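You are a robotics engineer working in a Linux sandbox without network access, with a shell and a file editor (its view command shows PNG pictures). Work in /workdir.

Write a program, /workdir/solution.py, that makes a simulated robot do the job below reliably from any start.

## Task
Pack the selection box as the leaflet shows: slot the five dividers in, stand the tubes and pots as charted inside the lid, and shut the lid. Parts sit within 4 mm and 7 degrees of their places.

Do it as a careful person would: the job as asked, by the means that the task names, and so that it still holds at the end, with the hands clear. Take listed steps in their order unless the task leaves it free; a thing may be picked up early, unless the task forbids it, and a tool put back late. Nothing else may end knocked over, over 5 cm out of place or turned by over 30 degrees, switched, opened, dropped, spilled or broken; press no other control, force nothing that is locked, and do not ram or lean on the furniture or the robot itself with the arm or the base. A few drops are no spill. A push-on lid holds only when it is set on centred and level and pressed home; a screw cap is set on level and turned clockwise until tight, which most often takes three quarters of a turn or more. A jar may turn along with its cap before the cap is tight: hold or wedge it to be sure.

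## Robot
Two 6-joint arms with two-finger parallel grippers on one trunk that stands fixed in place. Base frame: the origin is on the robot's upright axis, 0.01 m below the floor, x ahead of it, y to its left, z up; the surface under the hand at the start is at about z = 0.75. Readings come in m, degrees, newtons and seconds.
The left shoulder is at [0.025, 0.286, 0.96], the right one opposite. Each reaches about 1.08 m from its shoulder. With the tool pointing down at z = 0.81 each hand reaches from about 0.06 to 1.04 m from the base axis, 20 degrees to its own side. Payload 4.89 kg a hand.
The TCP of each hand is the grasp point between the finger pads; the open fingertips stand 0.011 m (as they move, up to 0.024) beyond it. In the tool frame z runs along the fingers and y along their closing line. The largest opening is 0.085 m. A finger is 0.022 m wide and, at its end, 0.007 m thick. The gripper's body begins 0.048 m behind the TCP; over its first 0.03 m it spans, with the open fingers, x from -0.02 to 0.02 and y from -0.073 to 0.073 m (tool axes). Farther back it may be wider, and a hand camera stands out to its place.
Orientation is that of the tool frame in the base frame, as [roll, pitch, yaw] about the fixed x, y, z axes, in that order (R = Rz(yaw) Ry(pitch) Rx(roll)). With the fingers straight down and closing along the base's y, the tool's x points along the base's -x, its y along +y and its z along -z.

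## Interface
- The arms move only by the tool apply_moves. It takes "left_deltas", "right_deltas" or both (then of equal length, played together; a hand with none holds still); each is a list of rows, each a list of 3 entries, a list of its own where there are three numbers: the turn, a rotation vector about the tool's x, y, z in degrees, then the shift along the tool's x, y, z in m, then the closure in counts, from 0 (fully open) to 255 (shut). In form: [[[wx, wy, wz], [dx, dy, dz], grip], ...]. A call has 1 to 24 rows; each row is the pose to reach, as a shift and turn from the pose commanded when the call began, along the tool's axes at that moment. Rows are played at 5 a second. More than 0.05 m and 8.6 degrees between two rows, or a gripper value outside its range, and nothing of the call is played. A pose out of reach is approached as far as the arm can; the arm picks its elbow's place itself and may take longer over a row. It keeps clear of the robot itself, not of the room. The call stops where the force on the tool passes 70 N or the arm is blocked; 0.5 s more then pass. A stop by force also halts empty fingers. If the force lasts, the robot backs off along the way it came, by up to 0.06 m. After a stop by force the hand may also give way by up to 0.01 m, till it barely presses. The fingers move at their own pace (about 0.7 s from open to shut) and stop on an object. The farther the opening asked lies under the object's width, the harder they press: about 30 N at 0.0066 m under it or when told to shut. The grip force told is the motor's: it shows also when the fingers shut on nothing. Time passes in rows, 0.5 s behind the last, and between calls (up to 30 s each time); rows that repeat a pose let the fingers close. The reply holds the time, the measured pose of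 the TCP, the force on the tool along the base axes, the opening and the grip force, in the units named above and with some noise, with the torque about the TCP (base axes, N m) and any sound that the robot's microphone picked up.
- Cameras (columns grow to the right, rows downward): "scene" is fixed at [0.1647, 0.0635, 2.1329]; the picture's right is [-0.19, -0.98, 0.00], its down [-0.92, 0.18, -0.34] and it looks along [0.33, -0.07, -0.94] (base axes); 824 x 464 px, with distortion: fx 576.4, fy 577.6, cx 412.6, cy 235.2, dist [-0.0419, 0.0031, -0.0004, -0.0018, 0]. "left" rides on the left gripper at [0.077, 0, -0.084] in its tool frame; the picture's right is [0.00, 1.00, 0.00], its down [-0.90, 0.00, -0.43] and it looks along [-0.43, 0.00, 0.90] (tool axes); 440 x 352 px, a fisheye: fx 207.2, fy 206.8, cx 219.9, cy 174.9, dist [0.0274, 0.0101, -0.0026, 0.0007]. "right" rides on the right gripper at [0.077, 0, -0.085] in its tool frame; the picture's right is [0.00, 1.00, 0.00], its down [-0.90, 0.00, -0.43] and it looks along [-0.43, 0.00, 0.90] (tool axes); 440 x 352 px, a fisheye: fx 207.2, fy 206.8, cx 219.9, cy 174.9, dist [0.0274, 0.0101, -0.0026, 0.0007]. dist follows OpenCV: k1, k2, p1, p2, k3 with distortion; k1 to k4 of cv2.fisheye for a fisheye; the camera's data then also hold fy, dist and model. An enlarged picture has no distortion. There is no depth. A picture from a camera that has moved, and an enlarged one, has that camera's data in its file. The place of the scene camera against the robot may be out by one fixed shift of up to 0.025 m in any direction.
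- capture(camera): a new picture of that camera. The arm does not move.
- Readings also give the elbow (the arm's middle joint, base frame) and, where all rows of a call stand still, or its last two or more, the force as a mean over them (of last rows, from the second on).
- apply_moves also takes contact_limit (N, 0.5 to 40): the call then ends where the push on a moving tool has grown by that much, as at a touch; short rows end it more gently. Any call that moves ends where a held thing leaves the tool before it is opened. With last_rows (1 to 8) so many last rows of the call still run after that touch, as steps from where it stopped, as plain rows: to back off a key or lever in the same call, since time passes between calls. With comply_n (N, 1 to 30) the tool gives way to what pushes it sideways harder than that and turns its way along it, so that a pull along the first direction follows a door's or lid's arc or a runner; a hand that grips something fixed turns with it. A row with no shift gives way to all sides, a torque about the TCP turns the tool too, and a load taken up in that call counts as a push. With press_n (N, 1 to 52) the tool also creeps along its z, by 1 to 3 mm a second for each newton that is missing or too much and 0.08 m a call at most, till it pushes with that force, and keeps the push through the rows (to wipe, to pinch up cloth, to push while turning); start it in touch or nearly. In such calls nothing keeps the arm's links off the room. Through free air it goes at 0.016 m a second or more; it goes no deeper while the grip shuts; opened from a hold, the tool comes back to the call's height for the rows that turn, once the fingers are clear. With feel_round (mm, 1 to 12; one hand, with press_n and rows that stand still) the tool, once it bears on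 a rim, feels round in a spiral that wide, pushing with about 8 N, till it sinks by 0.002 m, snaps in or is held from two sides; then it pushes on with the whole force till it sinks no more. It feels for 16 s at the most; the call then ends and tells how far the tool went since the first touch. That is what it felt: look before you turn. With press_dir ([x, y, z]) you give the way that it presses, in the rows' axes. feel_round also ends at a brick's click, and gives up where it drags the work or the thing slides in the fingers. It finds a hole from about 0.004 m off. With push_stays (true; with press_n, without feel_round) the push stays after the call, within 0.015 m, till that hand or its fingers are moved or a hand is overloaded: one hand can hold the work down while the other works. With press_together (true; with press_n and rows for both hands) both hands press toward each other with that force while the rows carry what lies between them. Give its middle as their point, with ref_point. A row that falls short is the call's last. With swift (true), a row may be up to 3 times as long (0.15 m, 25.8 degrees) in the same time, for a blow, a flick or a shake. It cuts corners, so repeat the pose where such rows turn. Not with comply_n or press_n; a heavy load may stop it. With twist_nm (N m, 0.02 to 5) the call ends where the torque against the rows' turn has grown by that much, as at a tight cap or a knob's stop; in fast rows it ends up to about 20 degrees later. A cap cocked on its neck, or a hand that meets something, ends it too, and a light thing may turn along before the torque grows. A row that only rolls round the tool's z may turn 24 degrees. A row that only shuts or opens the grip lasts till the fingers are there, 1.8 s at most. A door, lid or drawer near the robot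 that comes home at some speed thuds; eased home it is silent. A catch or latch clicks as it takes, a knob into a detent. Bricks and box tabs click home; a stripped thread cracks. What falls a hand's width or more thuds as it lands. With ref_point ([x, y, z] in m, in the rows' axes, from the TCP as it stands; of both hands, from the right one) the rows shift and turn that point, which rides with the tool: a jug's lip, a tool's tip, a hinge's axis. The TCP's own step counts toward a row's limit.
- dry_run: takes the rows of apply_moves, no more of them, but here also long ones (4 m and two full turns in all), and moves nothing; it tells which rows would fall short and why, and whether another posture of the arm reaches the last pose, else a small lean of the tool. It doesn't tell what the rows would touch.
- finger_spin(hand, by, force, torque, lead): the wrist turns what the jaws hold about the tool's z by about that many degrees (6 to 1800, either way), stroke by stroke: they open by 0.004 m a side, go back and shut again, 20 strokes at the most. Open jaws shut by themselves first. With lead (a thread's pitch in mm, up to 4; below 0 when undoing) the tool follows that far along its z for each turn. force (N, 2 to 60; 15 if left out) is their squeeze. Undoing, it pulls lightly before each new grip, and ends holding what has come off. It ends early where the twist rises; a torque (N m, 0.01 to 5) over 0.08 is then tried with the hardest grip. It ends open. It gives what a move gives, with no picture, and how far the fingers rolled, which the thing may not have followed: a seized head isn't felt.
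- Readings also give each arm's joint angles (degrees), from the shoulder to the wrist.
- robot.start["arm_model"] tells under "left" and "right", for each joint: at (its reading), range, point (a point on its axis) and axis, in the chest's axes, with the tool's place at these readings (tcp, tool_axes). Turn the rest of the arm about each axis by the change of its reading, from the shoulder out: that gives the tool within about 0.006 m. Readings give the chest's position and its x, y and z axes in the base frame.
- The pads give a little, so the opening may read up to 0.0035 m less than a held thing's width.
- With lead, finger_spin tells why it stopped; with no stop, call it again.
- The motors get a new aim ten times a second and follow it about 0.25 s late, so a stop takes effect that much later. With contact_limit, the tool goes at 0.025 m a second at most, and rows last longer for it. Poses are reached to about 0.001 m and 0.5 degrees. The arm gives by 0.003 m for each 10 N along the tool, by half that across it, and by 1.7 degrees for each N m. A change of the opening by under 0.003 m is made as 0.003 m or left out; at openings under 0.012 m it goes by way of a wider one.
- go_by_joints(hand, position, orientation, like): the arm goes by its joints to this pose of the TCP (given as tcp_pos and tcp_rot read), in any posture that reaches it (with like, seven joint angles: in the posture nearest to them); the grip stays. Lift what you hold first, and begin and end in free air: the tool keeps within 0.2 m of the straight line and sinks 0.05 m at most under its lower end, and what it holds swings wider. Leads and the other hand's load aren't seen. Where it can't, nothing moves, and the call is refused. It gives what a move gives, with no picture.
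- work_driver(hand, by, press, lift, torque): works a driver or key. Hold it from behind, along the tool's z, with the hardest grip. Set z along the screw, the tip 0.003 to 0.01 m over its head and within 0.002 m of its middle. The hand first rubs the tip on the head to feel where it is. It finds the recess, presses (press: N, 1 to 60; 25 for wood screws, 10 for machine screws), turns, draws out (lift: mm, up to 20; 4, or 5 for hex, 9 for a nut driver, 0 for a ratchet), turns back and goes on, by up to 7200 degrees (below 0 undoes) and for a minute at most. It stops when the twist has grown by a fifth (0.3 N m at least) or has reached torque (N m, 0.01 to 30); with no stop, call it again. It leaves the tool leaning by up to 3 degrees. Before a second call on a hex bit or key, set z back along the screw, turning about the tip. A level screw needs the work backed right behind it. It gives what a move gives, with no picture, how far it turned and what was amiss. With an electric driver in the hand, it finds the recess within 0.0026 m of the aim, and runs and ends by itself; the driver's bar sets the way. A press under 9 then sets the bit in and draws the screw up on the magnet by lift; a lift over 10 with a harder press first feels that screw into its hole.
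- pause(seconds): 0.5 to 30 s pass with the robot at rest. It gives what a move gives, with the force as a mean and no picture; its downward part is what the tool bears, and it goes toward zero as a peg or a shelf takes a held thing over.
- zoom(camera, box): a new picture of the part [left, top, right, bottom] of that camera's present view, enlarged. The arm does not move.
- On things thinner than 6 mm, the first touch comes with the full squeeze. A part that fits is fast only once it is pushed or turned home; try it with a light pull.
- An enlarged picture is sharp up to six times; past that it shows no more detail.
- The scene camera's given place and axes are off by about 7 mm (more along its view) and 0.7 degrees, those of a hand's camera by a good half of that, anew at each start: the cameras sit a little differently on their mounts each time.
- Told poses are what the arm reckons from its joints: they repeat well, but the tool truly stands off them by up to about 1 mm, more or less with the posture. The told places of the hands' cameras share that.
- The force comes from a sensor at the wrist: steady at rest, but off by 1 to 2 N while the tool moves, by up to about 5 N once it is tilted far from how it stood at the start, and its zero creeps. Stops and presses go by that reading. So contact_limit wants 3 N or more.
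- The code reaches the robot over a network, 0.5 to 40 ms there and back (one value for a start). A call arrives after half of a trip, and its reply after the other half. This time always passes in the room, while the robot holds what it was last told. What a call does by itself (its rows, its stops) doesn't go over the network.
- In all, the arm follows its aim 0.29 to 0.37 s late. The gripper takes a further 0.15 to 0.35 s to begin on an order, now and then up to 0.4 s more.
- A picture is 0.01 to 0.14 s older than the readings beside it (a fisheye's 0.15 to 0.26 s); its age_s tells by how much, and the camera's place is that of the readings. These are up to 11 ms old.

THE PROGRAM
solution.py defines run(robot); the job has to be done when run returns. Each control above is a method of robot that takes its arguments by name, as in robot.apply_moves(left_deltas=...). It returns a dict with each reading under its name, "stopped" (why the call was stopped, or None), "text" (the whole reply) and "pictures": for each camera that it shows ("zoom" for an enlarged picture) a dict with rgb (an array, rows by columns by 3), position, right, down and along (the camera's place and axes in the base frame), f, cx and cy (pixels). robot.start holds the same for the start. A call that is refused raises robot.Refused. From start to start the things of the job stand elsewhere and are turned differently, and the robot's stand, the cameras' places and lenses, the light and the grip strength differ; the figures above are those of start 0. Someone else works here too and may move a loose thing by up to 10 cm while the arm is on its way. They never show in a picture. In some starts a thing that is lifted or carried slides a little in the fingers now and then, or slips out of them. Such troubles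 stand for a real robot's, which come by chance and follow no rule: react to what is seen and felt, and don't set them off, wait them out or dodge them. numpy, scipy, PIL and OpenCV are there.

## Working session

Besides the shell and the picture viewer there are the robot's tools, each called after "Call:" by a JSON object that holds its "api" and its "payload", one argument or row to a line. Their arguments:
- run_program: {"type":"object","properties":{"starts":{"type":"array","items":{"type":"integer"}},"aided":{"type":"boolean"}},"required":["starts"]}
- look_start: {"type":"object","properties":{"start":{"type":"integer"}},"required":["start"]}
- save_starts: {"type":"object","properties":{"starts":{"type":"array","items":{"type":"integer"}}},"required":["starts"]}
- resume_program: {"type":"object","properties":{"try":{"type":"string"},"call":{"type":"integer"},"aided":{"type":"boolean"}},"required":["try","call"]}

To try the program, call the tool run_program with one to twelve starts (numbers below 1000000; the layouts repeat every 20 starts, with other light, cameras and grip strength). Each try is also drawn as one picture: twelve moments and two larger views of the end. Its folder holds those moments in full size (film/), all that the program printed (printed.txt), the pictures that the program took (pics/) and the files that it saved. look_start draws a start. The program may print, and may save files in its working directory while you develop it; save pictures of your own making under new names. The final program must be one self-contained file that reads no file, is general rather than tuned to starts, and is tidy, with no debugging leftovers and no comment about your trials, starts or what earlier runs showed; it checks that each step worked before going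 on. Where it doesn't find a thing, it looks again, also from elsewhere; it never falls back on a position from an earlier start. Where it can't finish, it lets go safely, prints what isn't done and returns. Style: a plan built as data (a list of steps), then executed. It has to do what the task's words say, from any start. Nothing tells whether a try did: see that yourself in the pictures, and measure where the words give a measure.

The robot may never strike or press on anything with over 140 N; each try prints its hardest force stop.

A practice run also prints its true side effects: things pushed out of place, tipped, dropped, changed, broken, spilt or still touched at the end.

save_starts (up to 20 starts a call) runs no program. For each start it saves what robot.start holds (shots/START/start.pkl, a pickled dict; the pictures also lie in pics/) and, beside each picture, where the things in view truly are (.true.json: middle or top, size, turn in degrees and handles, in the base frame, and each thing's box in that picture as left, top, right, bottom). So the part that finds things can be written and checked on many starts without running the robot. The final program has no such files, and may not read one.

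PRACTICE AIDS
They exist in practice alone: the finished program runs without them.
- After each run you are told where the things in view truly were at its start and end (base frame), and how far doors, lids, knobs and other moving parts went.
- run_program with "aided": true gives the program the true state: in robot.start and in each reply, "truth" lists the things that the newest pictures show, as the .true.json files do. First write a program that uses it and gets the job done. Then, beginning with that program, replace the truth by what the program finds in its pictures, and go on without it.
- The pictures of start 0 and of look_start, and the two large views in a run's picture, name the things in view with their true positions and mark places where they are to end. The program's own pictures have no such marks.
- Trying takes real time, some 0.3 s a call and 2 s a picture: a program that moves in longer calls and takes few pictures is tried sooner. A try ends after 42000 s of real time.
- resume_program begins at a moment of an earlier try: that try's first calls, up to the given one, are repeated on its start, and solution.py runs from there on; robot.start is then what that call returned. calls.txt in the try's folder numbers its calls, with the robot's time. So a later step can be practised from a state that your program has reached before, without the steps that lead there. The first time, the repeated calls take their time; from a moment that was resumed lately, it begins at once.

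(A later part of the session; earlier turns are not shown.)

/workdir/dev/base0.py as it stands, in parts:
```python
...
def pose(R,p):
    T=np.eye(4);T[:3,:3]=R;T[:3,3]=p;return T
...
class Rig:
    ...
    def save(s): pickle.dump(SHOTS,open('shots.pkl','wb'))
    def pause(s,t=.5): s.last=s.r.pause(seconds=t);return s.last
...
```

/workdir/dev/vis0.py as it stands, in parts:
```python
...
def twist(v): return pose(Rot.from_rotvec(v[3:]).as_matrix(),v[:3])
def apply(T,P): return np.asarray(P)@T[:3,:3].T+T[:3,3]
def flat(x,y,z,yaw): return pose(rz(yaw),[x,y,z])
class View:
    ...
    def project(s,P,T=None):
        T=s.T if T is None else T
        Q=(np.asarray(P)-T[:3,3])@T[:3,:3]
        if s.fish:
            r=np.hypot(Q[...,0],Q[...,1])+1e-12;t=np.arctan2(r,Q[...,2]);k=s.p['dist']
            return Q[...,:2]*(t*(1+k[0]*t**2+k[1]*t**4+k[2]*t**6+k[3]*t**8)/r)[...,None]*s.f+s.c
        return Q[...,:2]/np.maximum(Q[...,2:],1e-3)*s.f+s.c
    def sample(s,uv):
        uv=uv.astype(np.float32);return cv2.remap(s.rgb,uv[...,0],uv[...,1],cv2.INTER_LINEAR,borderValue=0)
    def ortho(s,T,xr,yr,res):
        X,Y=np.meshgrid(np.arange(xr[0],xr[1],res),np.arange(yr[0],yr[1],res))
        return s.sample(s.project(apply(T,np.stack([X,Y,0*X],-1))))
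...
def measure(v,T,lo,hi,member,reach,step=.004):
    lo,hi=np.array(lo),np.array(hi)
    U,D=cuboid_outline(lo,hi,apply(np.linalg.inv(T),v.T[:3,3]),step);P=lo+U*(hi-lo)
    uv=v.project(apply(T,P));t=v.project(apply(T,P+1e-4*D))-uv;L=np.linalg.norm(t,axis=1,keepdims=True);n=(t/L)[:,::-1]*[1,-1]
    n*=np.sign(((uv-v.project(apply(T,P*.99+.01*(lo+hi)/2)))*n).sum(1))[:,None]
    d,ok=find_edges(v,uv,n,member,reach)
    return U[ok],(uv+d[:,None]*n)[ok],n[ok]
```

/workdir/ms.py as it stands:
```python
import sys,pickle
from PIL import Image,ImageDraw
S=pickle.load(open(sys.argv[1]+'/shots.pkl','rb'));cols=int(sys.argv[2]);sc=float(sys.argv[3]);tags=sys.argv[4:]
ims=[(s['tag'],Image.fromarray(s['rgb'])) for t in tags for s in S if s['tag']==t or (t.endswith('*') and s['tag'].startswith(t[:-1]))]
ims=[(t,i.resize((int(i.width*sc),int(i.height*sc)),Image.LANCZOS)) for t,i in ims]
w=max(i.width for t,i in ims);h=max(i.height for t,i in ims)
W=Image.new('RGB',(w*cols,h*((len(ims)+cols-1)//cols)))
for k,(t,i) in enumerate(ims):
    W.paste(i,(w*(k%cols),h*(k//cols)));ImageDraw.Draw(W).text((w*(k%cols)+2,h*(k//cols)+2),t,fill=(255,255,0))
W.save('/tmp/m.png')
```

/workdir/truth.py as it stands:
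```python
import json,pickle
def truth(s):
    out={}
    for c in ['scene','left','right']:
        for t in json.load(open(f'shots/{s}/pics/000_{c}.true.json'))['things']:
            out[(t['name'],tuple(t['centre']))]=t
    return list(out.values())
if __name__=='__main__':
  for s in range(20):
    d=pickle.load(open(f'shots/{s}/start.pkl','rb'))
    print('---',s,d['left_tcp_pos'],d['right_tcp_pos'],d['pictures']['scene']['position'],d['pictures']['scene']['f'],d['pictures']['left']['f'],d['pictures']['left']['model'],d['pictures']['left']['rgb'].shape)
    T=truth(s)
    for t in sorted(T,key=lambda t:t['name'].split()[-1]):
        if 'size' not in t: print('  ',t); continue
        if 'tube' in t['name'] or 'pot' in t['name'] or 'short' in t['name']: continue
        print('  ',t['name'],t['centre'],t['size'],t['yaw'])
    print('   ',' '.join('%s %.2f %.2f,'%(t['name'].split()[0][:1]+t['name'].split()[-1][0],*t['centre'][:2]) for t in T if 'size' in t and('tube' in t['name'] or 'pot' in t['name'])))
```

Call:
{"api": "run_program", "payload": {
  "starts": [20,40],
  "aided": true
}}

```text
start 20: the program ran to its end; ended at 142 s after 111 calls; force stops 0; side effects: none; picture: runs/005_start20/film.png
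truly, at the start (base frame, m): selection box middle [0.678, 0.041, 0.753], turned -65.0 degrees; long divider middle [0.593, 0.343, 0.759], turned -50.0 degrees; short divider middle [0.483, 0.331, 0.759], turned 40.0 degrees; short divider middle [0.509, 0.3, 0.759], turned 40.0 degrees; short divider middle [0.535, 0.268, 0.759], turned 40.0 degrees; short divider middle [0.562, 0.237, 0.759], turned 40.0 degrees; green straw tube middle [0.721, -0.143, 0.759], turned -11.0 degrees; purple straw tube middle [0.723, -0.264, 0.759], turned 171.0 degrees; red straw tube middle [0.786, -0.224, 0.759], turned 132.0 degrees; orange straw tube middle [0.503, -0.286, 0.759], turned -143.0 degrees; yellow straw tube middle [0.819, -0.113, 0.759], turned -83.0 degrees; red sherbet pot middle [0.661, -0.216, 0.758], turned -73.0 degrees; orange sherbet pot middle [0.952, -0.147, 0.758], turned -155.0 degrees; yellow sherbet pot middle [0.526, 0.015, 0.758], turned -107.0 degrees; green sherbet pot middle [0.533, 0.133, 0.758], turned -134.0 degrees; purple sherbet pot middle [0.644, -0.15, 0.758], turned 120.0 degrees
truly, at the end (base frame, m): selection box middle [0.678, 0.041, 0.753], turned -65.0 degrees; long divider middle [0.593, 0.343, 0.759], turned -50.0 degrees; short divider middle [0.483, 0.331, 0.759], turned 40.0 degrees; short divider middle [0.509, 0.3, 0.759], turned 40.0 degrees; short divider middle [0.535, 0.268, 0.759], turned 40.0 degrees; short divider middle [0.562, 0.237, 0.759], turned 40.0 degrees; green straw tube middle [0.721, -0.143, 0.759], turned -11.0 degrees; purple straw tube middle [0.723, -0.264, 0.759], turned 171.0 degrees; red straw tube middle [0.786, -0.224, 0.759], turned 132.0 degrees; orange straw tube middle [0.503, -0.286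, 0.759], turned -143.0 degrees; yellow straw tube middle [0.819, -0.113, 0.759], turned -83.0 degrees; red sherbet pot middle [0.661, -0.216, 0.758], turned -73.0 degrees; orange sherbet pot middle [0.952, -0.147, 0.758], turned -155.0 degrees; yellow sherbet pot middle [0.526, 0.015, 0.758], turned -107.0 degrees; green sherbet pot middle [0.533, 0.133, 0.758], turned -134.0 degrees; purple sherbet pot middle [0.644, -0.15, 0.758], turned 120.0 degrees
stopped stopped in row 7 (left hand): the force on the tool changed by as much as was asked; the commanded pose now lies on the row's line, as far along as the tool got
stopped stopped in row 8 (left hand): the force on the tool changed by as much as was asked; the commanded pose now lies on the row's line, as far along as the tool got
stopped stopped in row 20 (left hand): the force on the tool changed by as much as was asked; the commanded pose now lies on the row's line, as far along as the tool got

start 40: the program ran to its end; ended at 141 s after 111 calls; force stops 0; side effects: none; picture: runs/005_start40/film.png
truly, at the start (base frame, m): selection box middle [0.678, 0.041, 0.753], turned -65.0 degrees; long divider middle [0.593, 0.343, 0.759], turned -50.0 degrees; short divider middle [0.483, 0.331, 0.759], turned 40.0 degrees; short divider middle [0.509, 0.3, 0.759], turned 40.0 degrees; short divider middle [0.535, 0.268, 0.759], turned 40.0 degrees; short divider middle [0.562, 0.237, 0.759], turned 40.0 degrees; green straw tube middle [0.721, -0.143, 0.759], turned -11.0 degrees; purple straw tube middle [0.723, -0.264, 0.759], turned 171.0 degrees; red straw tube middle [0.786, -0.224, 0.759], turned 132.0 degrees; orange straw tube middle [0.503, -0.286, 0.759], turned -143.0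 degrees; yellow straw tube middle [0.819, -0.113, 0.759], turned -83.0 degrees; red sherbet pot middle [0.661, -0.216, 0.758], turned -73.0 degrees; orange sherbet pot middle [0.952, -0.147, 0.758], turned -155.0 degrees; yellow sherbet pot middle [0.526, 0.015, 0.758], turned -107.0 degrees; green sherbet pot middle [0.533, 0.133, 0.758], turned -134.0 degrees; purple sherbet pot middle [0.644, -0.15, 0.758], turned 120.0 degrees
truly, at the end (base frame, m): selection box middle [0.678, 0.041, 0.753], turned -65.0 degrees; long divider middle [0.593, 0.343, 0.759], turned -50.0 degrees; short divider middle [0.483, 0.331, 0.759], turned 40.0 degrees; short divider middle [0.509, 0.3, 0.759], turned 40.0 degrees; short divider middle [0.535, 0.268, 0.759], turned 40.0 degrees; short divider middle [0.562, 0.237, 0.759], turned 40.0 degrees; green straw tube middle [0.721, -0.143, 0.759], turned -11.0 degrees; purple straw tube middle [0.723, -0.264, 0.759], turned 171.0 degrees; red straw tube middle [0.786, -0.224, 0.759], turned 132.0 degrees; orange straw tube middle [0.503, -0.286, 0.759], turned -143.0 degrees; yellow straw tube middle [0.819, -0.113, 0.759], turned -83.0 degrees; red sherbet pot middle [0.661, -0.216, 0.758], turned -73.0 degrees; orange sherbet pot middle [0.952, -0.147, 0.758], turned -155.0 degrees; yellow sherbet pot middle [0.526, 0.015, 0.758], turned -107.0 degrees; green sherbet pot middle [0.533, 0.133, 0.758], turned -134.0 degrees; purple sherbet pot middle [0.644, -0.15, 0.758], turned 120.0 degrees
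stopped stopped in row 7 (left hand): the force on the tool changed by as much as was asked; the commanded pose now lies on the row's line, as far along as the tool got
stopped stopped in row 9 (left hand): the force on the tool changed by as much as was asked; the commanded pose now lies on the row's line, as far along as the tool got
stopped stopped in row 19 (left hand): the force on the tool changed by as much as was asked; the commanded pose now lies on the row's line, as far along as the tool got
```

```bash
cd /workdir; sed -n '1,4p;9,11p;17,26p' runs/005_start20/log.txt; tail -6 runs/005_start40/log.txt | head -4
cat > dev/t2.py <<'E'
from vis0 import *
import sys
for run in ('005_start20','005_start40'):
  S=pickle.load(open(f'../runs/{run}/shots.pkl','rb'))
  V=[View(s) for s in S if s['tag'][:3] in('box',)]
  for freef in(0,1):
    x=np.r_[np.zeros(6),.678,.041,.737,-65,.238,.097,.032,1];x0=x.copy()
    def obj(v,x):
        d=x[10:13];v.f=v.p['f']*x[13]
        return flat(*x[6:10]),np.array([-d[0]/2,-d[1]/2,0]),np.array([d[0]/2,d[1]/2,d[2]]),plum
    for reach in(22,5,3):
        M=[]
        for v in V:
            v.T=v.told@twist(x[:6]);M.append(measure(v,*obj(v,x),reach))
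        def res(x,split=False):
            r=[]
            for v,(U,uv,n) in zip(V,M):
                T,lo,hi,_=obj(v,x);r.append(((v.project(apply(T,lo+U*(hi-lo)),v.told@twist(x[:6]))-uv)*n).sum(1))
            return r if split else np.concatenate(r+[(x[13:]-x0[13:])*(1 if freef else 1e6)])
        x=least_squares(res,x,loss='soft_l1',f_scale=.3,x_scale='jac').x
    print('mount mm',x[:3]*1e3,'deg',np.degrees(x[3:6]),'\n',x[6:])
    print(' '.join('%.2f'%(np.median(abs(r))) for v,r in zip(V,res(x,1))))
    if not freef:
      pickle.dump(x,open(f'x_{run}.pkl','wb'))
      for v,(U,uv,n) in zip(V,M):
        if v.p['tag'][-1]!='z': continue
        T,lo,hi,_=obj(v,x)
        d=least_squares(lambda d:((v.project(apply(T@flat(*d),lo+U*(hi-lo)),v.told@twist(x[:6]))-uv)*n).sum(1),np.zeros(4),loss='soft_l1',f_scale=.3,x_scale='jac')
        print(v.p['tag'],(d.x*[1e3,1e3,1e3,1]).round(2),end=';')
      print()
E
cd dev; python3 t2.py; cd ..; python3 ms.py runs/005_start20 4 1 box9z box3z boxaz hold4z leaf0z leaf1z leaf2z hold1z pot0z pot1z tube0z tube1z
```

```text
box0 ([0.0, -0.5, -0.3], [0.04, -0.09, 0.0]) ([-0.1, -0.1, -0.0], [-0.18, -0.08, -0.1]) ([-0.1, -0.1, -0.0], [-0.18, -0.08, -0.1])
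box1 ([-0.1, -0.3, 0.4], [0.04, -0.09, -0.2]) ([-0.1, -0.3, -0.3], [0.08, -0.18, -0.2]) ([-0.1, -0.3, -0.2], [0.08, -0.18, -0.2])
box6 ([-0.1, 0.6, -0.6], [0.12, -0.05, -0.04]) ([0.0, 0.2, -0.4], [0.16, 0.08, -0.18]) ([0.0, 0.3, -0.4], [0.16, 0.08, -0.18])
box7 ([0.4, 0.5, -0.4], [0.08, 0.04, -0.14]) ([0.4, 0.5, -0.3], [0.08, 0.04, -0.14]) ([0.4, 0.5, -0.3], [0.08, 0.04, -0.14])
boxa ([-0.1, -0.4, -0.2], [-0.02, -0.09, -0.17]) ([0.1, -0.4, -0.1], [-0.02, -0.09, 0.03]) ([0.1, -0.4, -0.1], [-0.02, -0.09, 0.03])
box4 ([-0.2, -0.6, -0.6], [0.18, -0.14, 0.2]) ([0.2, -0.7, -0.6], [0.0, 0.0, -0.1]) ([0.2, -0.7, -0.6], [0.0, 0.0, -0.1])
box5 ([0.1, -0.4, 0.0], [-0.04, 0.09, 0.02]) ([0.1, -0.4, -0.3], [-0.04, 0.09, -0.08]) ([0.1, -0.4, -0.3], [-0.04, 0.09, -0.08])
leaf0 ([-0.7, 0.5, -0.1], [0.0, 0.1, -0.2]) ([-0.6, 0.4, 0.4], [0.0, 0.1, -0.3]) ([-0.6, 0.5, 0.4], [0.0, 0.1, -0.2])
leaf1 ([-0.3, 0.8, -0.0], [0.01, 0.22, 0.05]) ([-0.2, 1.1, 0.5], [0.08, 0.18, 0.1]) ([-0.2, 1.1, 0.5], [0.08, 0.18, 0.1])
leaf2 ([0.2, 0.4, 0.1], [0.13, -0.2, 0.05]) ([0.3, 0.4, 0.2], [0.13, -0.2, 0.05]) ([0.3, 0.4, 0.2], [0.13, -0.2, 0.05])
pot0 ([0.2, 0.1, -0.2], [0.36, -0.1, -0.07]) ([0.2, 0.2, -0.3], [0.27, -0.1, -0.03]) ([0.2, 0.2, -0.2], [0.27, -0.1, -0.03])
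pot1 ([-0.1, 0.6, -0.2], [-0.16, 0.1, 0.09]) ([0.2, 0.2, -0.4], [-0.16, 0.1, -0.01]) ([0.2, 0.2, -0.4], [-0.16, 0.1, -0.01])
255 [0.4503, 0.0803, 0.7609] [-0.2, 0.0, 0.4]
160 [0.4505, 0.08, 0.7605] [0.0, -0.1, 0.4]
0 [0.4502, 0.08, 0.7481] [0.0, 0.4, 1.1]
([-1.1, 0.2, -0.7], [0.2, -0.0, -0.2])
tube0 ([0.0, 0.2, -0.2], [0.18, -0.1, 0.02]) ([0.0, 0.3, -0.2], [0.18, -0.2, 0.02]) ([0.0, 0.3, -0.2], [0.18, -0.2, 0.02])
255 [0.4498, 0.0799, 0.7613] [-0.4, 0.4, 0.0]
160 [0.4499, 0.0796, 0.7608] [-0.5, 0.4, 0.0]
0 [0.4505, 0.0806, 0.7482] [-0.3, 0.5, 0.5]
([-0.6, -0.5, -0.1], [0.1, 0.1, 0.2])
mount mm [-4.4746  1.7132 -2.7358] deg [-0.0837  0.1421 -0.0241] 
 [  0.6783   0.0397   0.7376 -64.8368   0.2374   0.0972   0.0313   1.    ]
0.13 0.10 0.09 0.09 0.11 0.13 0.13 0.13 0.21 0.15 0.53 0.56 0.11 0.10
box0z [ 0.09 -0.14  0.01  0.04];box1z [ 0.14 -0.04 -0.04 -0.03];box6z [-0.05  0.11  0.03 -0.01];box7z [ 0.57 -0.06  0.32 -0.06];box8z [-0.07  0.15 -0.18 -0.06];box2z [-0.25 -0.05  0.05  0.12];box9z [-0.01  0.01  0.22  0.05];box3z [ 5.43 -2.41 -6.46  0.06];boxaz [ 0.05  0.55 -0.41 -0.01];box4z [0.15 0.01 0.07 0.03];box5z [ 0.33 -0.13 -0.55  0.11];
mount mm [-4.5167  1.7698 -2.3495] deg [-0.0647  0.1535 -0.0316] 
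 [  0.6783   0.0397   0.7375 -64.8273   0.2375   0.0972   0.0313   0.9984]
0.13 0.10 0.08 0.08 0.09 0.12 0.15 0.14 0.21 0.14 0.52 0.60 0.11 0.11
mount mm [ 2.5712 -2.5361  0.8022] deg [ 0.7683  0.1632 -0.0601] 
 [  0.6783   0.0414   0.7376 -64.8271   0.2378   0.0974   0.0316   1.    ]
0.29 0.20 0.10 0.08 0.09 0.28 0.19 0.23 0.18 0.19 0.45 0.58 0.23 0.14
box0z [-0.07  0.18  0.24  0.01];box1z [ 0.12 -0.15 -0.08 -0.03];box6z [-0.29 -0.21  0.04  0.02];box7z [ 0.22  0.04  0.37 -0.02];box8z [-0.24  0.1   0.31  0.01];box2z [ 0.15 -0.14  0.01  0.05];box9z [0.1  0.08 0.07 0.03];box3z [ 6.95 -3.08 -7.88  0.01];boxaz [ 0.17 -0.37 -1.25  0.08];box4z [ 0.18 -0.27  0.06  0.05];box5z [ 0.09 -0.08  0.18 -0.  ];
mount mm [ 2.5284 -2.5995  0.312 ] deg [ 0.7443  0.1635 -0.0573] 
 [  0.6783   0.0413   0.7377 -64.8311   0.2378   0.0974   0.0316   1.0019]
0.29 0.20 0.09 0.09 0.10 0.26 0.20 0.23 0.18 0.18 0.45 0.59 0.22 0.13
```

View /tmp/m.png

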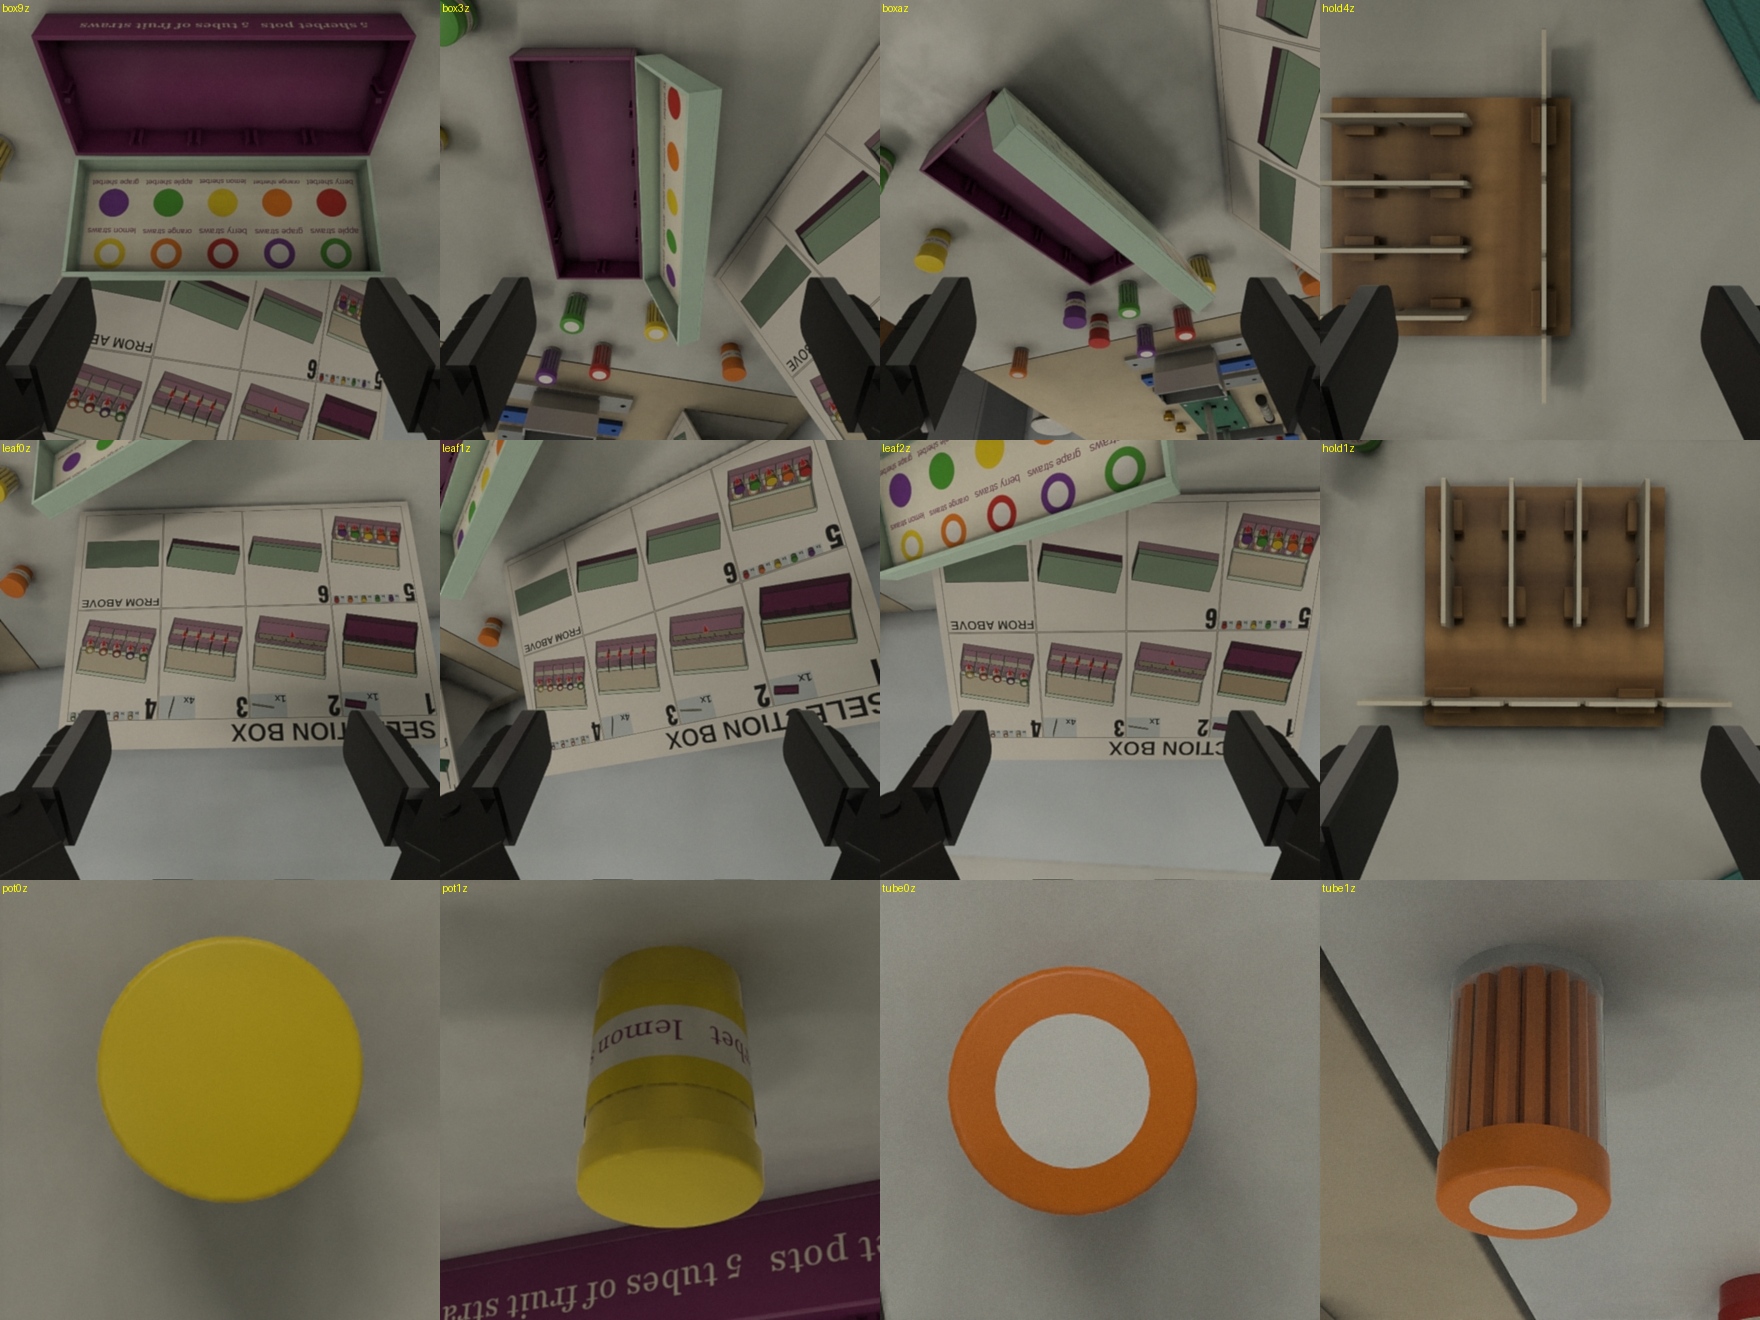

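```bash
cd /workdir/dev; cat > t3.py <<'E'
from vis0 import *
from PIL import Image
run='005_start20'
S={s['tag']:View(s) for s in pickle.load(open(f'../runs/{run}/shots.pkl','rb'))}
x=pickle.load(open(f'x_{run}.pkl','rb'))
for v in S.values(): v.T=v.told@twist(x[:6])
B=flat(*x[6:10])
def grid(v,T,xr,yr,res,g=10,gain=1.6):
    im=np.clip(v.ortho(T,np.array(xr)/1e3,np.array(yr)/1e3,res/1e3)*gain,0,255).astype(np.uint8).copy()
    for a in range(int(np.ceil(xr[0]/g))*g,int(xr[1]),g):
        u=int(round((a-xr[0])/res));cv2.line(im,(u,0),(u,8),(255,255,0));cv2.putText(im,str(a),(u-8,20),0,.35,(255,255,0))
        for b in range(int(np.ceil(yr[0]/g))*g,int(yr[1]),g): cv2.circle(im,(u,int(round((b-yr[0])/res))),1,(0,255,255),-1)
    for a in range(int(np.ceil(yr[0]/g))*g,int(yr[1]),g):
        u=int(round((a-yr[0])/res));cv2.line(im,(0,u),(8,u),(255,255,0));cv2.putText(im,str(a),(10,u+3),0,.35,(255,255,0))
    return im
def peaks(v,T,a,b,lat,thr=3):
    a,b,lat=[np.array(q)/1e3 for q in(a,b,lat)];n=int(np.linalg.norm(b-a)/.0001);L=np.linspace(a,b,n)
    pr=v.sample(v.project(apply(T,L[None]+np.linspace(-1,1,21)[:,None,None]*lat))).mean(0)
    from scipy.ndimage import gaussian_filter1d as G
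    from scipy.signal import find_peaks
    g=G(pr.mean(1),3,order=1)*10;k=find_peaks(abs(g),thr,prominence=thr/2)[0];ax=abs(b-a).argmax()
    return ' '.join('%.1f(%d)'%(L[i,ax]*1e3,g[i]) for i in k)
def tri(*obs):
    A=[];b=[]
    for t,u,w in obs:
        v=S[t];d=v.T[:3,:3]@np.r_[(np.array([u,w])-v.c)/v.f,1];d/=np.linalg.norm(d);M=np.eye(3)-np.outer(d,d);A.append(M);b.append(M@v.T[:3,3])
    return np.linalg.lstsq(np.vstack(A),np.concatenate(b),rcond=None)[0]
if __name__=='__main__':
  V=[S['hold%dz'%i] for i in range(5)];h=np.r_[.546,.303,x[8],-50,.16,.16,.008]
  ob=lambda h:(flat(h[0],h[1],x[8],h[3]),np.array([-h[4]/2,-h[5]/2,0]),np.array([h[4]/2,h[5]/2,h[6]]),wood)
  for reach in(12,4,3):
    M=[measure(v,*ob(h),reach) for v in V]
    def res(h):
        T,lo,hi,_=ob(h);return np.concatenate([((v.project(apply(T,lo+U*(hi-lo)))-uv)*n).sum(1) for v,(U,uv,n) in zip(V,M)])
    h=least_squares(res,h,loss='soft_l1',f_scale=.3,x_scale='jac').x
  print(h,np.median(abs(res(h))));H=ob(h)[0]
  for z in(35,36,37):
    print(z,'shorts',peaks(S['hold1z'],H,[-75,-30,z],[75,-30,z],[0,8,0],15))
    print(z,'shorts',peaks(S['hold3z'],H,[-75,-30,z],[75,-30,z],[0,30,0],15))
  print('len',peaks(S['hold1z'],H,[20.5,-90,36],[20.5,75,36],[.8,0,0],8))
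  print('long',peaks(S['hold4z'],H,[0,50,36],[0,75,36],[15,0,0],8),'|',peaks(S['hold4z'],H,[-125,62,36],[125,62,36],[0,.8,0],5))
  print('wall',peaks(S['box1z1'],B,[0,-55,31.4],[0,55,31.4],[10,0,0]),'|',peaks(S['box1z0'],B,[100,20,31.4],[125,20,31.4],[0,10,0]))
  XZ=lambda y:pose(np.array([[1,0,0],[0,0,1],[0,-1,0.]]),[0,y,0])
  YZ=lambda xx:pose(np.array([[0,0,-1],[1,0,0],[0,-1,0.]]),[xx,0,0])
  ims=[grid(S['box9z'],B@XZ(.041),(-125,125),(-40,5),.18,gain=3),grid(S['box1z1'],B@flat(0,0,.021,0),(-35,35),(30,55),.1,5,2.2),
   grid(S['hold2z'],H@XZ(.0605),(-125,125),(-45,5),.18),
   grid(S['hold3z'],H@YZ(-.063),(-90,30),(-45,5),.18),
   np.hstack([grid(S['box3z'],B@YZ(-.1188),(20,120),(-135,5),.3),grid(S['boxaz'],B@YZ(-.1188),(20,120),(-135,5),.3),grid(S['box3z'],B@YZ(.111),(-50,50),(-135,5),.3,gain=3)])]
  W=np.zeros((sum(i.shape[0] for i in ims),max(i.shape[1] for i in ims),3),np.uint8);y=0
  for i in ims: W[y:y+i.shape[0],:i.shape[1]]=i;y+=i.shape[0]
  Image.fromarray(W).save('/tmp/m.png')
E
python3 t3.py
```

```text
[  0.5461   0.3023 956.3666 -50.1865   0.1596   0.1595   0.0067] 0.27944991873841185
35 shorts -62.5(61) -59.8(-52) -21.6(68) -18.8(-63) 19.3(71) 22.1(-71) 60.3(54) 63.0(-59) 72.7(16)
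35 shorts -62.5(46) -59.7(-62) -21.4(51) -18.5(-56) 19.6(42) 22.6(-56) 61.0(35)
36 shorts -62.3(61) -59.6(-52) -21.5(69) -18.7(-63) 19.2(71) 22.0(-72) 60.0(54) 62.8(-60) 72.5(16)
36 shorts -63.3(46) -60.5(-63) -22.3(51) -19.5(-56) 18.4(42) 21.4(-57) 59.6(35)
37 shorts -62.1(61) -59.4(-52) -21.4(70) -18.7(-63) 19.2(71) 21.9(-72) 59.8(54) 62.6(-60) 72.2(16)
37 shorts -64.0(46) -61.2(-63) -23.3(51) -20.4(-57) 17.3(42) 20.2(-57) 58.2(35)
len -73.5(18) -72.3(-9) 13.7(-28) 15.5(-30) 58.1(28) 60.7(18) 63.5(-73)
long 60.0(57) 62.8(-82) | -114.1(-9) -112.9(20) -74.1(-14) -71.3(-24) -68.3(28) -27.4(-19) -25.2(-20) -22.0(17) -20.2(27) 19.5(-12) 21.3(-20) 24.4(23) 26.7(16) 68.0(-39) 70.6(26) 73.5(22) 112.6(-8)
wall -54.7(45) -48.6(-43) -46.0(-33) -40.9(-9) -22.7(5) 40.8(3) 45.1(21) 45.9(-6) 47.7(-15) 48.6(83) 49.7(21) 50.6(-29) | 101.0(-3) 115.8(34) 118.6(55)
```

View /tmp/m.png

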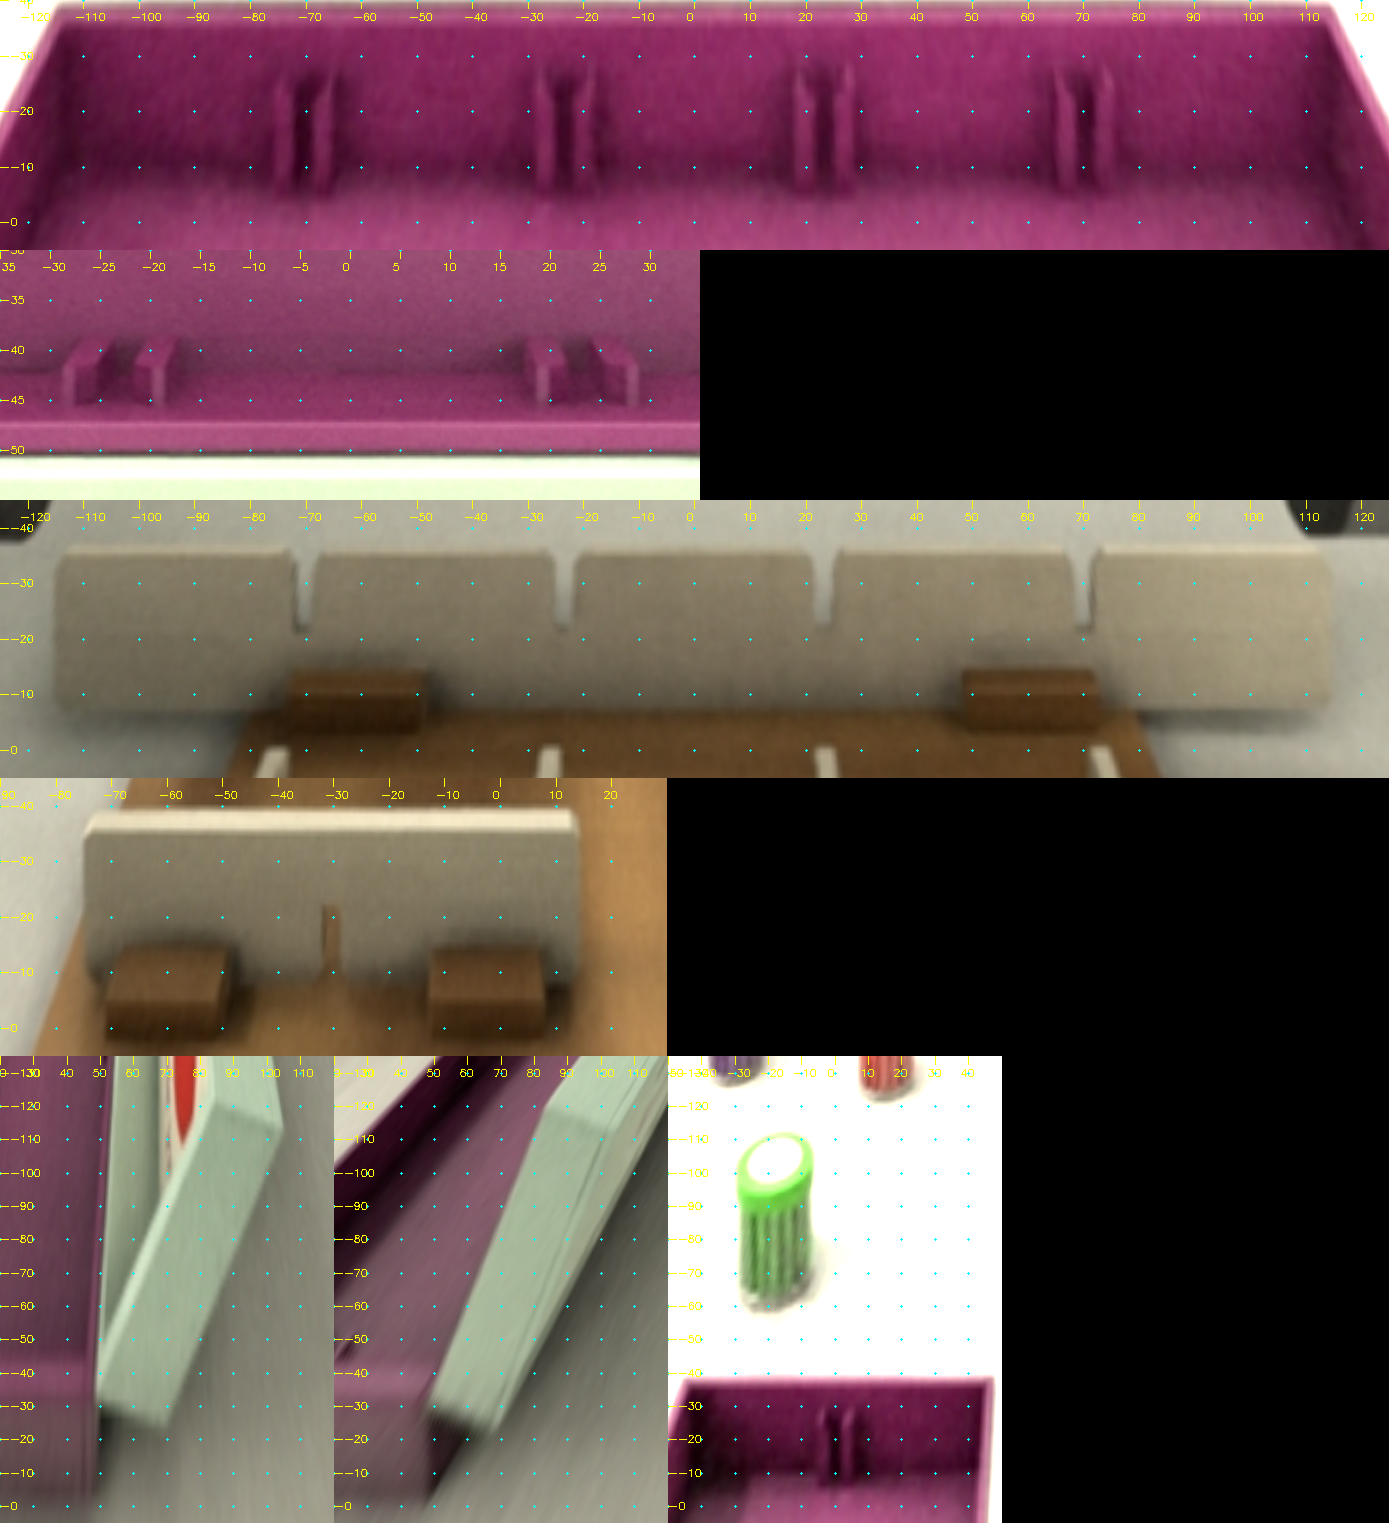

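```bash
cd /workdir/dev
cat > t4.py <<'E'
from t3 import *
def cen(t,u,w):
    v=S[t];h=hsv(cv2.GaussianBlur(v.rgb,(0,0),1));m=(abs(h[...,0]-h[w,u,0])<25)&(h[...,1]>h[w,u,1]*.6)
    n,l,st,c=cv2.connectedComponentsWithStats(m.astype(np.uint8));return (t,*c[l[w,u]])
P=[tri(cen('leaf0z',122,114),cen('leaf1z',102,150)),tri(cen('leaf0z',203,120),cen('leaf1z',168,134),cen('leaf2z',200,128)),tri(cen('leaf0z',285,118),cen('leaf1z',245,103),cen('leaf2z',296,130)),tri(cen('leaf0z',381,192),cen('leaf1z',366,158),cen('leaf2z',352,219))]
P=np.array(P)-[0,0,x[8]];print(P)
ex=P[0]-P[2];ex[2]=0;ex/=np.linalg.norm(ex);up=P[3]-P[2];up-=ex*(up@ex);up/=np.linalg.norm(up);print(ex,up,np.degrees(np.arcsin(up[2])))
o=P[1]-up*P[1,2]/up[2];print(o,[( (p-o)@ex,(p-o)@up) for p in P])
T=pose(np.c_[ex,-up,np.cross(ex,-up)],o+[0,0,x[8]])
ims=[grid(S[t],T,(-300,200),(-340,20),.8,50,1.3) for t in('leaf0z','leaf1z')]
S1={s['tag']:View(s) for s in pickle.load(open(f'../runs/004_start0/shots.pkl','rb'))}
def tool(v): r=v.p['read'];return pose(Rot.from_euler('xyz',r['left_tcp_rot'],degrees=True).as_matrix(),r['left_tcp_pos'])
g=[grid(S1['sideshut'],tool(S1['sideshut'])@pose(np.array([[1,0,0],[0,0,-1],[0,1,0.]]),[0,0,0]),(-70,180),(-250,40),.5,20,2.2)]
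for t in('frontshut','front110'): g.append(grid(S1[t],tool(S1[t])@pose(np.array([[0,0,1],[1,0,0],[0,1,0.]]),[0,0,0]),(-75,75),(-192,40),.4,20,2.2))
a=np.hstack(ims);b=np.hstack([i[:580] for i in g]);w=min(a.shape[1],b.shape[1])
Image.fromarray(np.vstack([a[:,:w],b[:,:w]])).save('/tmp/m.png')
E
python3 t4.py; cd ..; python3 - <<'E'
from truth import *
import numpy as np
for s in range(20):
    T=truth(s);b=[t for t in T if t['name']=='selection box'][0]
    d=lambda p:tuple(round(float(np.hypot(p[0]-.06,p[1]-y)),2) for y in(.42,-.42))
    a=np.radians(b['yaw']);ex=np.array([np.cos(a),np.sin(a)]);ey=np.array([-ex[1],ex[0]]);c=np.array(b['centre'][:2])
    cells=np.array([d(c+ex*.0468*i+ey*.0234*j) for i in range(-2,3) for j in(-1,1)])
    it=[d(t['centre']) for t in T if t['name'].endswith(('pot','tube'))]
    dv=np.array([d(t['centre']) for t in T if t['name'].endswith('divider')])
    print(s,b['yaw'],'cells',cells.max(0),'div',dv.max(0),'far',[i for i in it if min(i)>.905],'onlyL',sum(i[1]>.905>=i[0] for i in it),'onlyR',sum(i[0]>.905>=i[1] for i in it))
E
```

```text
[[0.8928 0.0241 0.0574]
 [0.894  0.1261 0.068 ]
 [0.8914 0.2276 0.0678]
 [0.9379 0.3326 0.1543]]
[ 0.0068 -1.      0.    ] [0.479  0.0032 0.8778] 61.378777378079924
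[0.8569 0.1258 0.    ] [(np.float64(0.10198661481550611), np.float64(0.06724851794859067)), (np.float64(-7.607043356899494e-18), np.float64(0.07744495158583073)), (np.float64(-0.1015058016560092), np.float64(0.07636802193690291)), (np.float64(-0.20617599564130706), np.float64(0.17495446779133636))]
0 -65.0 cells [0.82 0.82] div [0.54 0.93] far [(1.06, 0.93)] onlyL 0 onlyR 3
1 -94.0 cells [0.94 0.87] div [0.79 0.99] far [(1.01, 0.92), (1.07, 0.93), (1.18, 0.94)] onlyL 1 onlyR 3
2 -79.0 cells [0.78 0.83] div [0.49 0.91] far [] onlyL 0 onlyR 5
3 3.0 cells [0.86 0.74] div [0.67 0.82] far [(0.95, 0.91)] onlyL 0 onlyR 5
4 -1.0 cells [0.67 0.71] div [0.67 0.96] far [] onlyL 0 onlyR 4
5 -57.0 cells [0.75 0.74] div [0.65 0.98] far [(1.04, 0.92)] onlyL 0 onlyR 4
6 95.0 cells [0.76 0.8 ] div [0.66 0.98] far [] onlyL 0 onlyR 3
7 -76.0 cells [0.84 0.9 ] div [0.67 1.06] far [(0.98, 1.02), (0.97, 0.94), (1.08, 1.01)] onlyL 1 onlyR 3
8 53.0 cells [0.78 0.92] div [0.84 1.14] far [(1.1, 0.95), (1.13, 0.93)] onlyL 0 onlyR 4
9 -87.0 cells [0.91 0.85] div [0.76 0.97] far [(1.07, 0.91)] onlyL 0 onlyR 5
10 -171.0 cells [0.72 0.78] div [0.51 0.9 ] far [] onlyL 0 onlyR 2
11 -90.0 cells [0.84 0.97] div [0.8  1.11] far [(1.01, 0.93), (0.91, 1.07), (1.09, 1.0), (0.94, 0.93)] onlyL 0 onlyR 1
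12 -83.0 cells [0.76 0.94] div [0.63 1.09] far [] onlyL 1 onlyR 2
13 83.0 cells [1.08 0.83] div [0.92 0.98] far [] onlyL 0 onlyR 5
14 -3.0 cells [0.82 0.8 ] div [0.81 0.97] far [] onlyL 0 onlyR 7
15 82.0 cells [0.95 0.86] div [0.85 1.04] far [(0.96, 0.92)] onlyL 0 onlyR 5
16 98.0 cells [0.83 0.86] div [0.62 0.95] far [] onlyL 0 onlyR 5
17 -79.0 cells [0.75 0.82] div [0.67 0.99] far [] onlyL 0 onlyR 2
18 -82.0 cells [0.75 1.01] div [0.69 1.17] far [(0.92, 0.97), (1.04, 1.13)] onlyL 0 onlyR 1
19 -92.0 cells [0.86 0.73] div [0.69 0.88] far [] onlyL 0 onlyR 4
```

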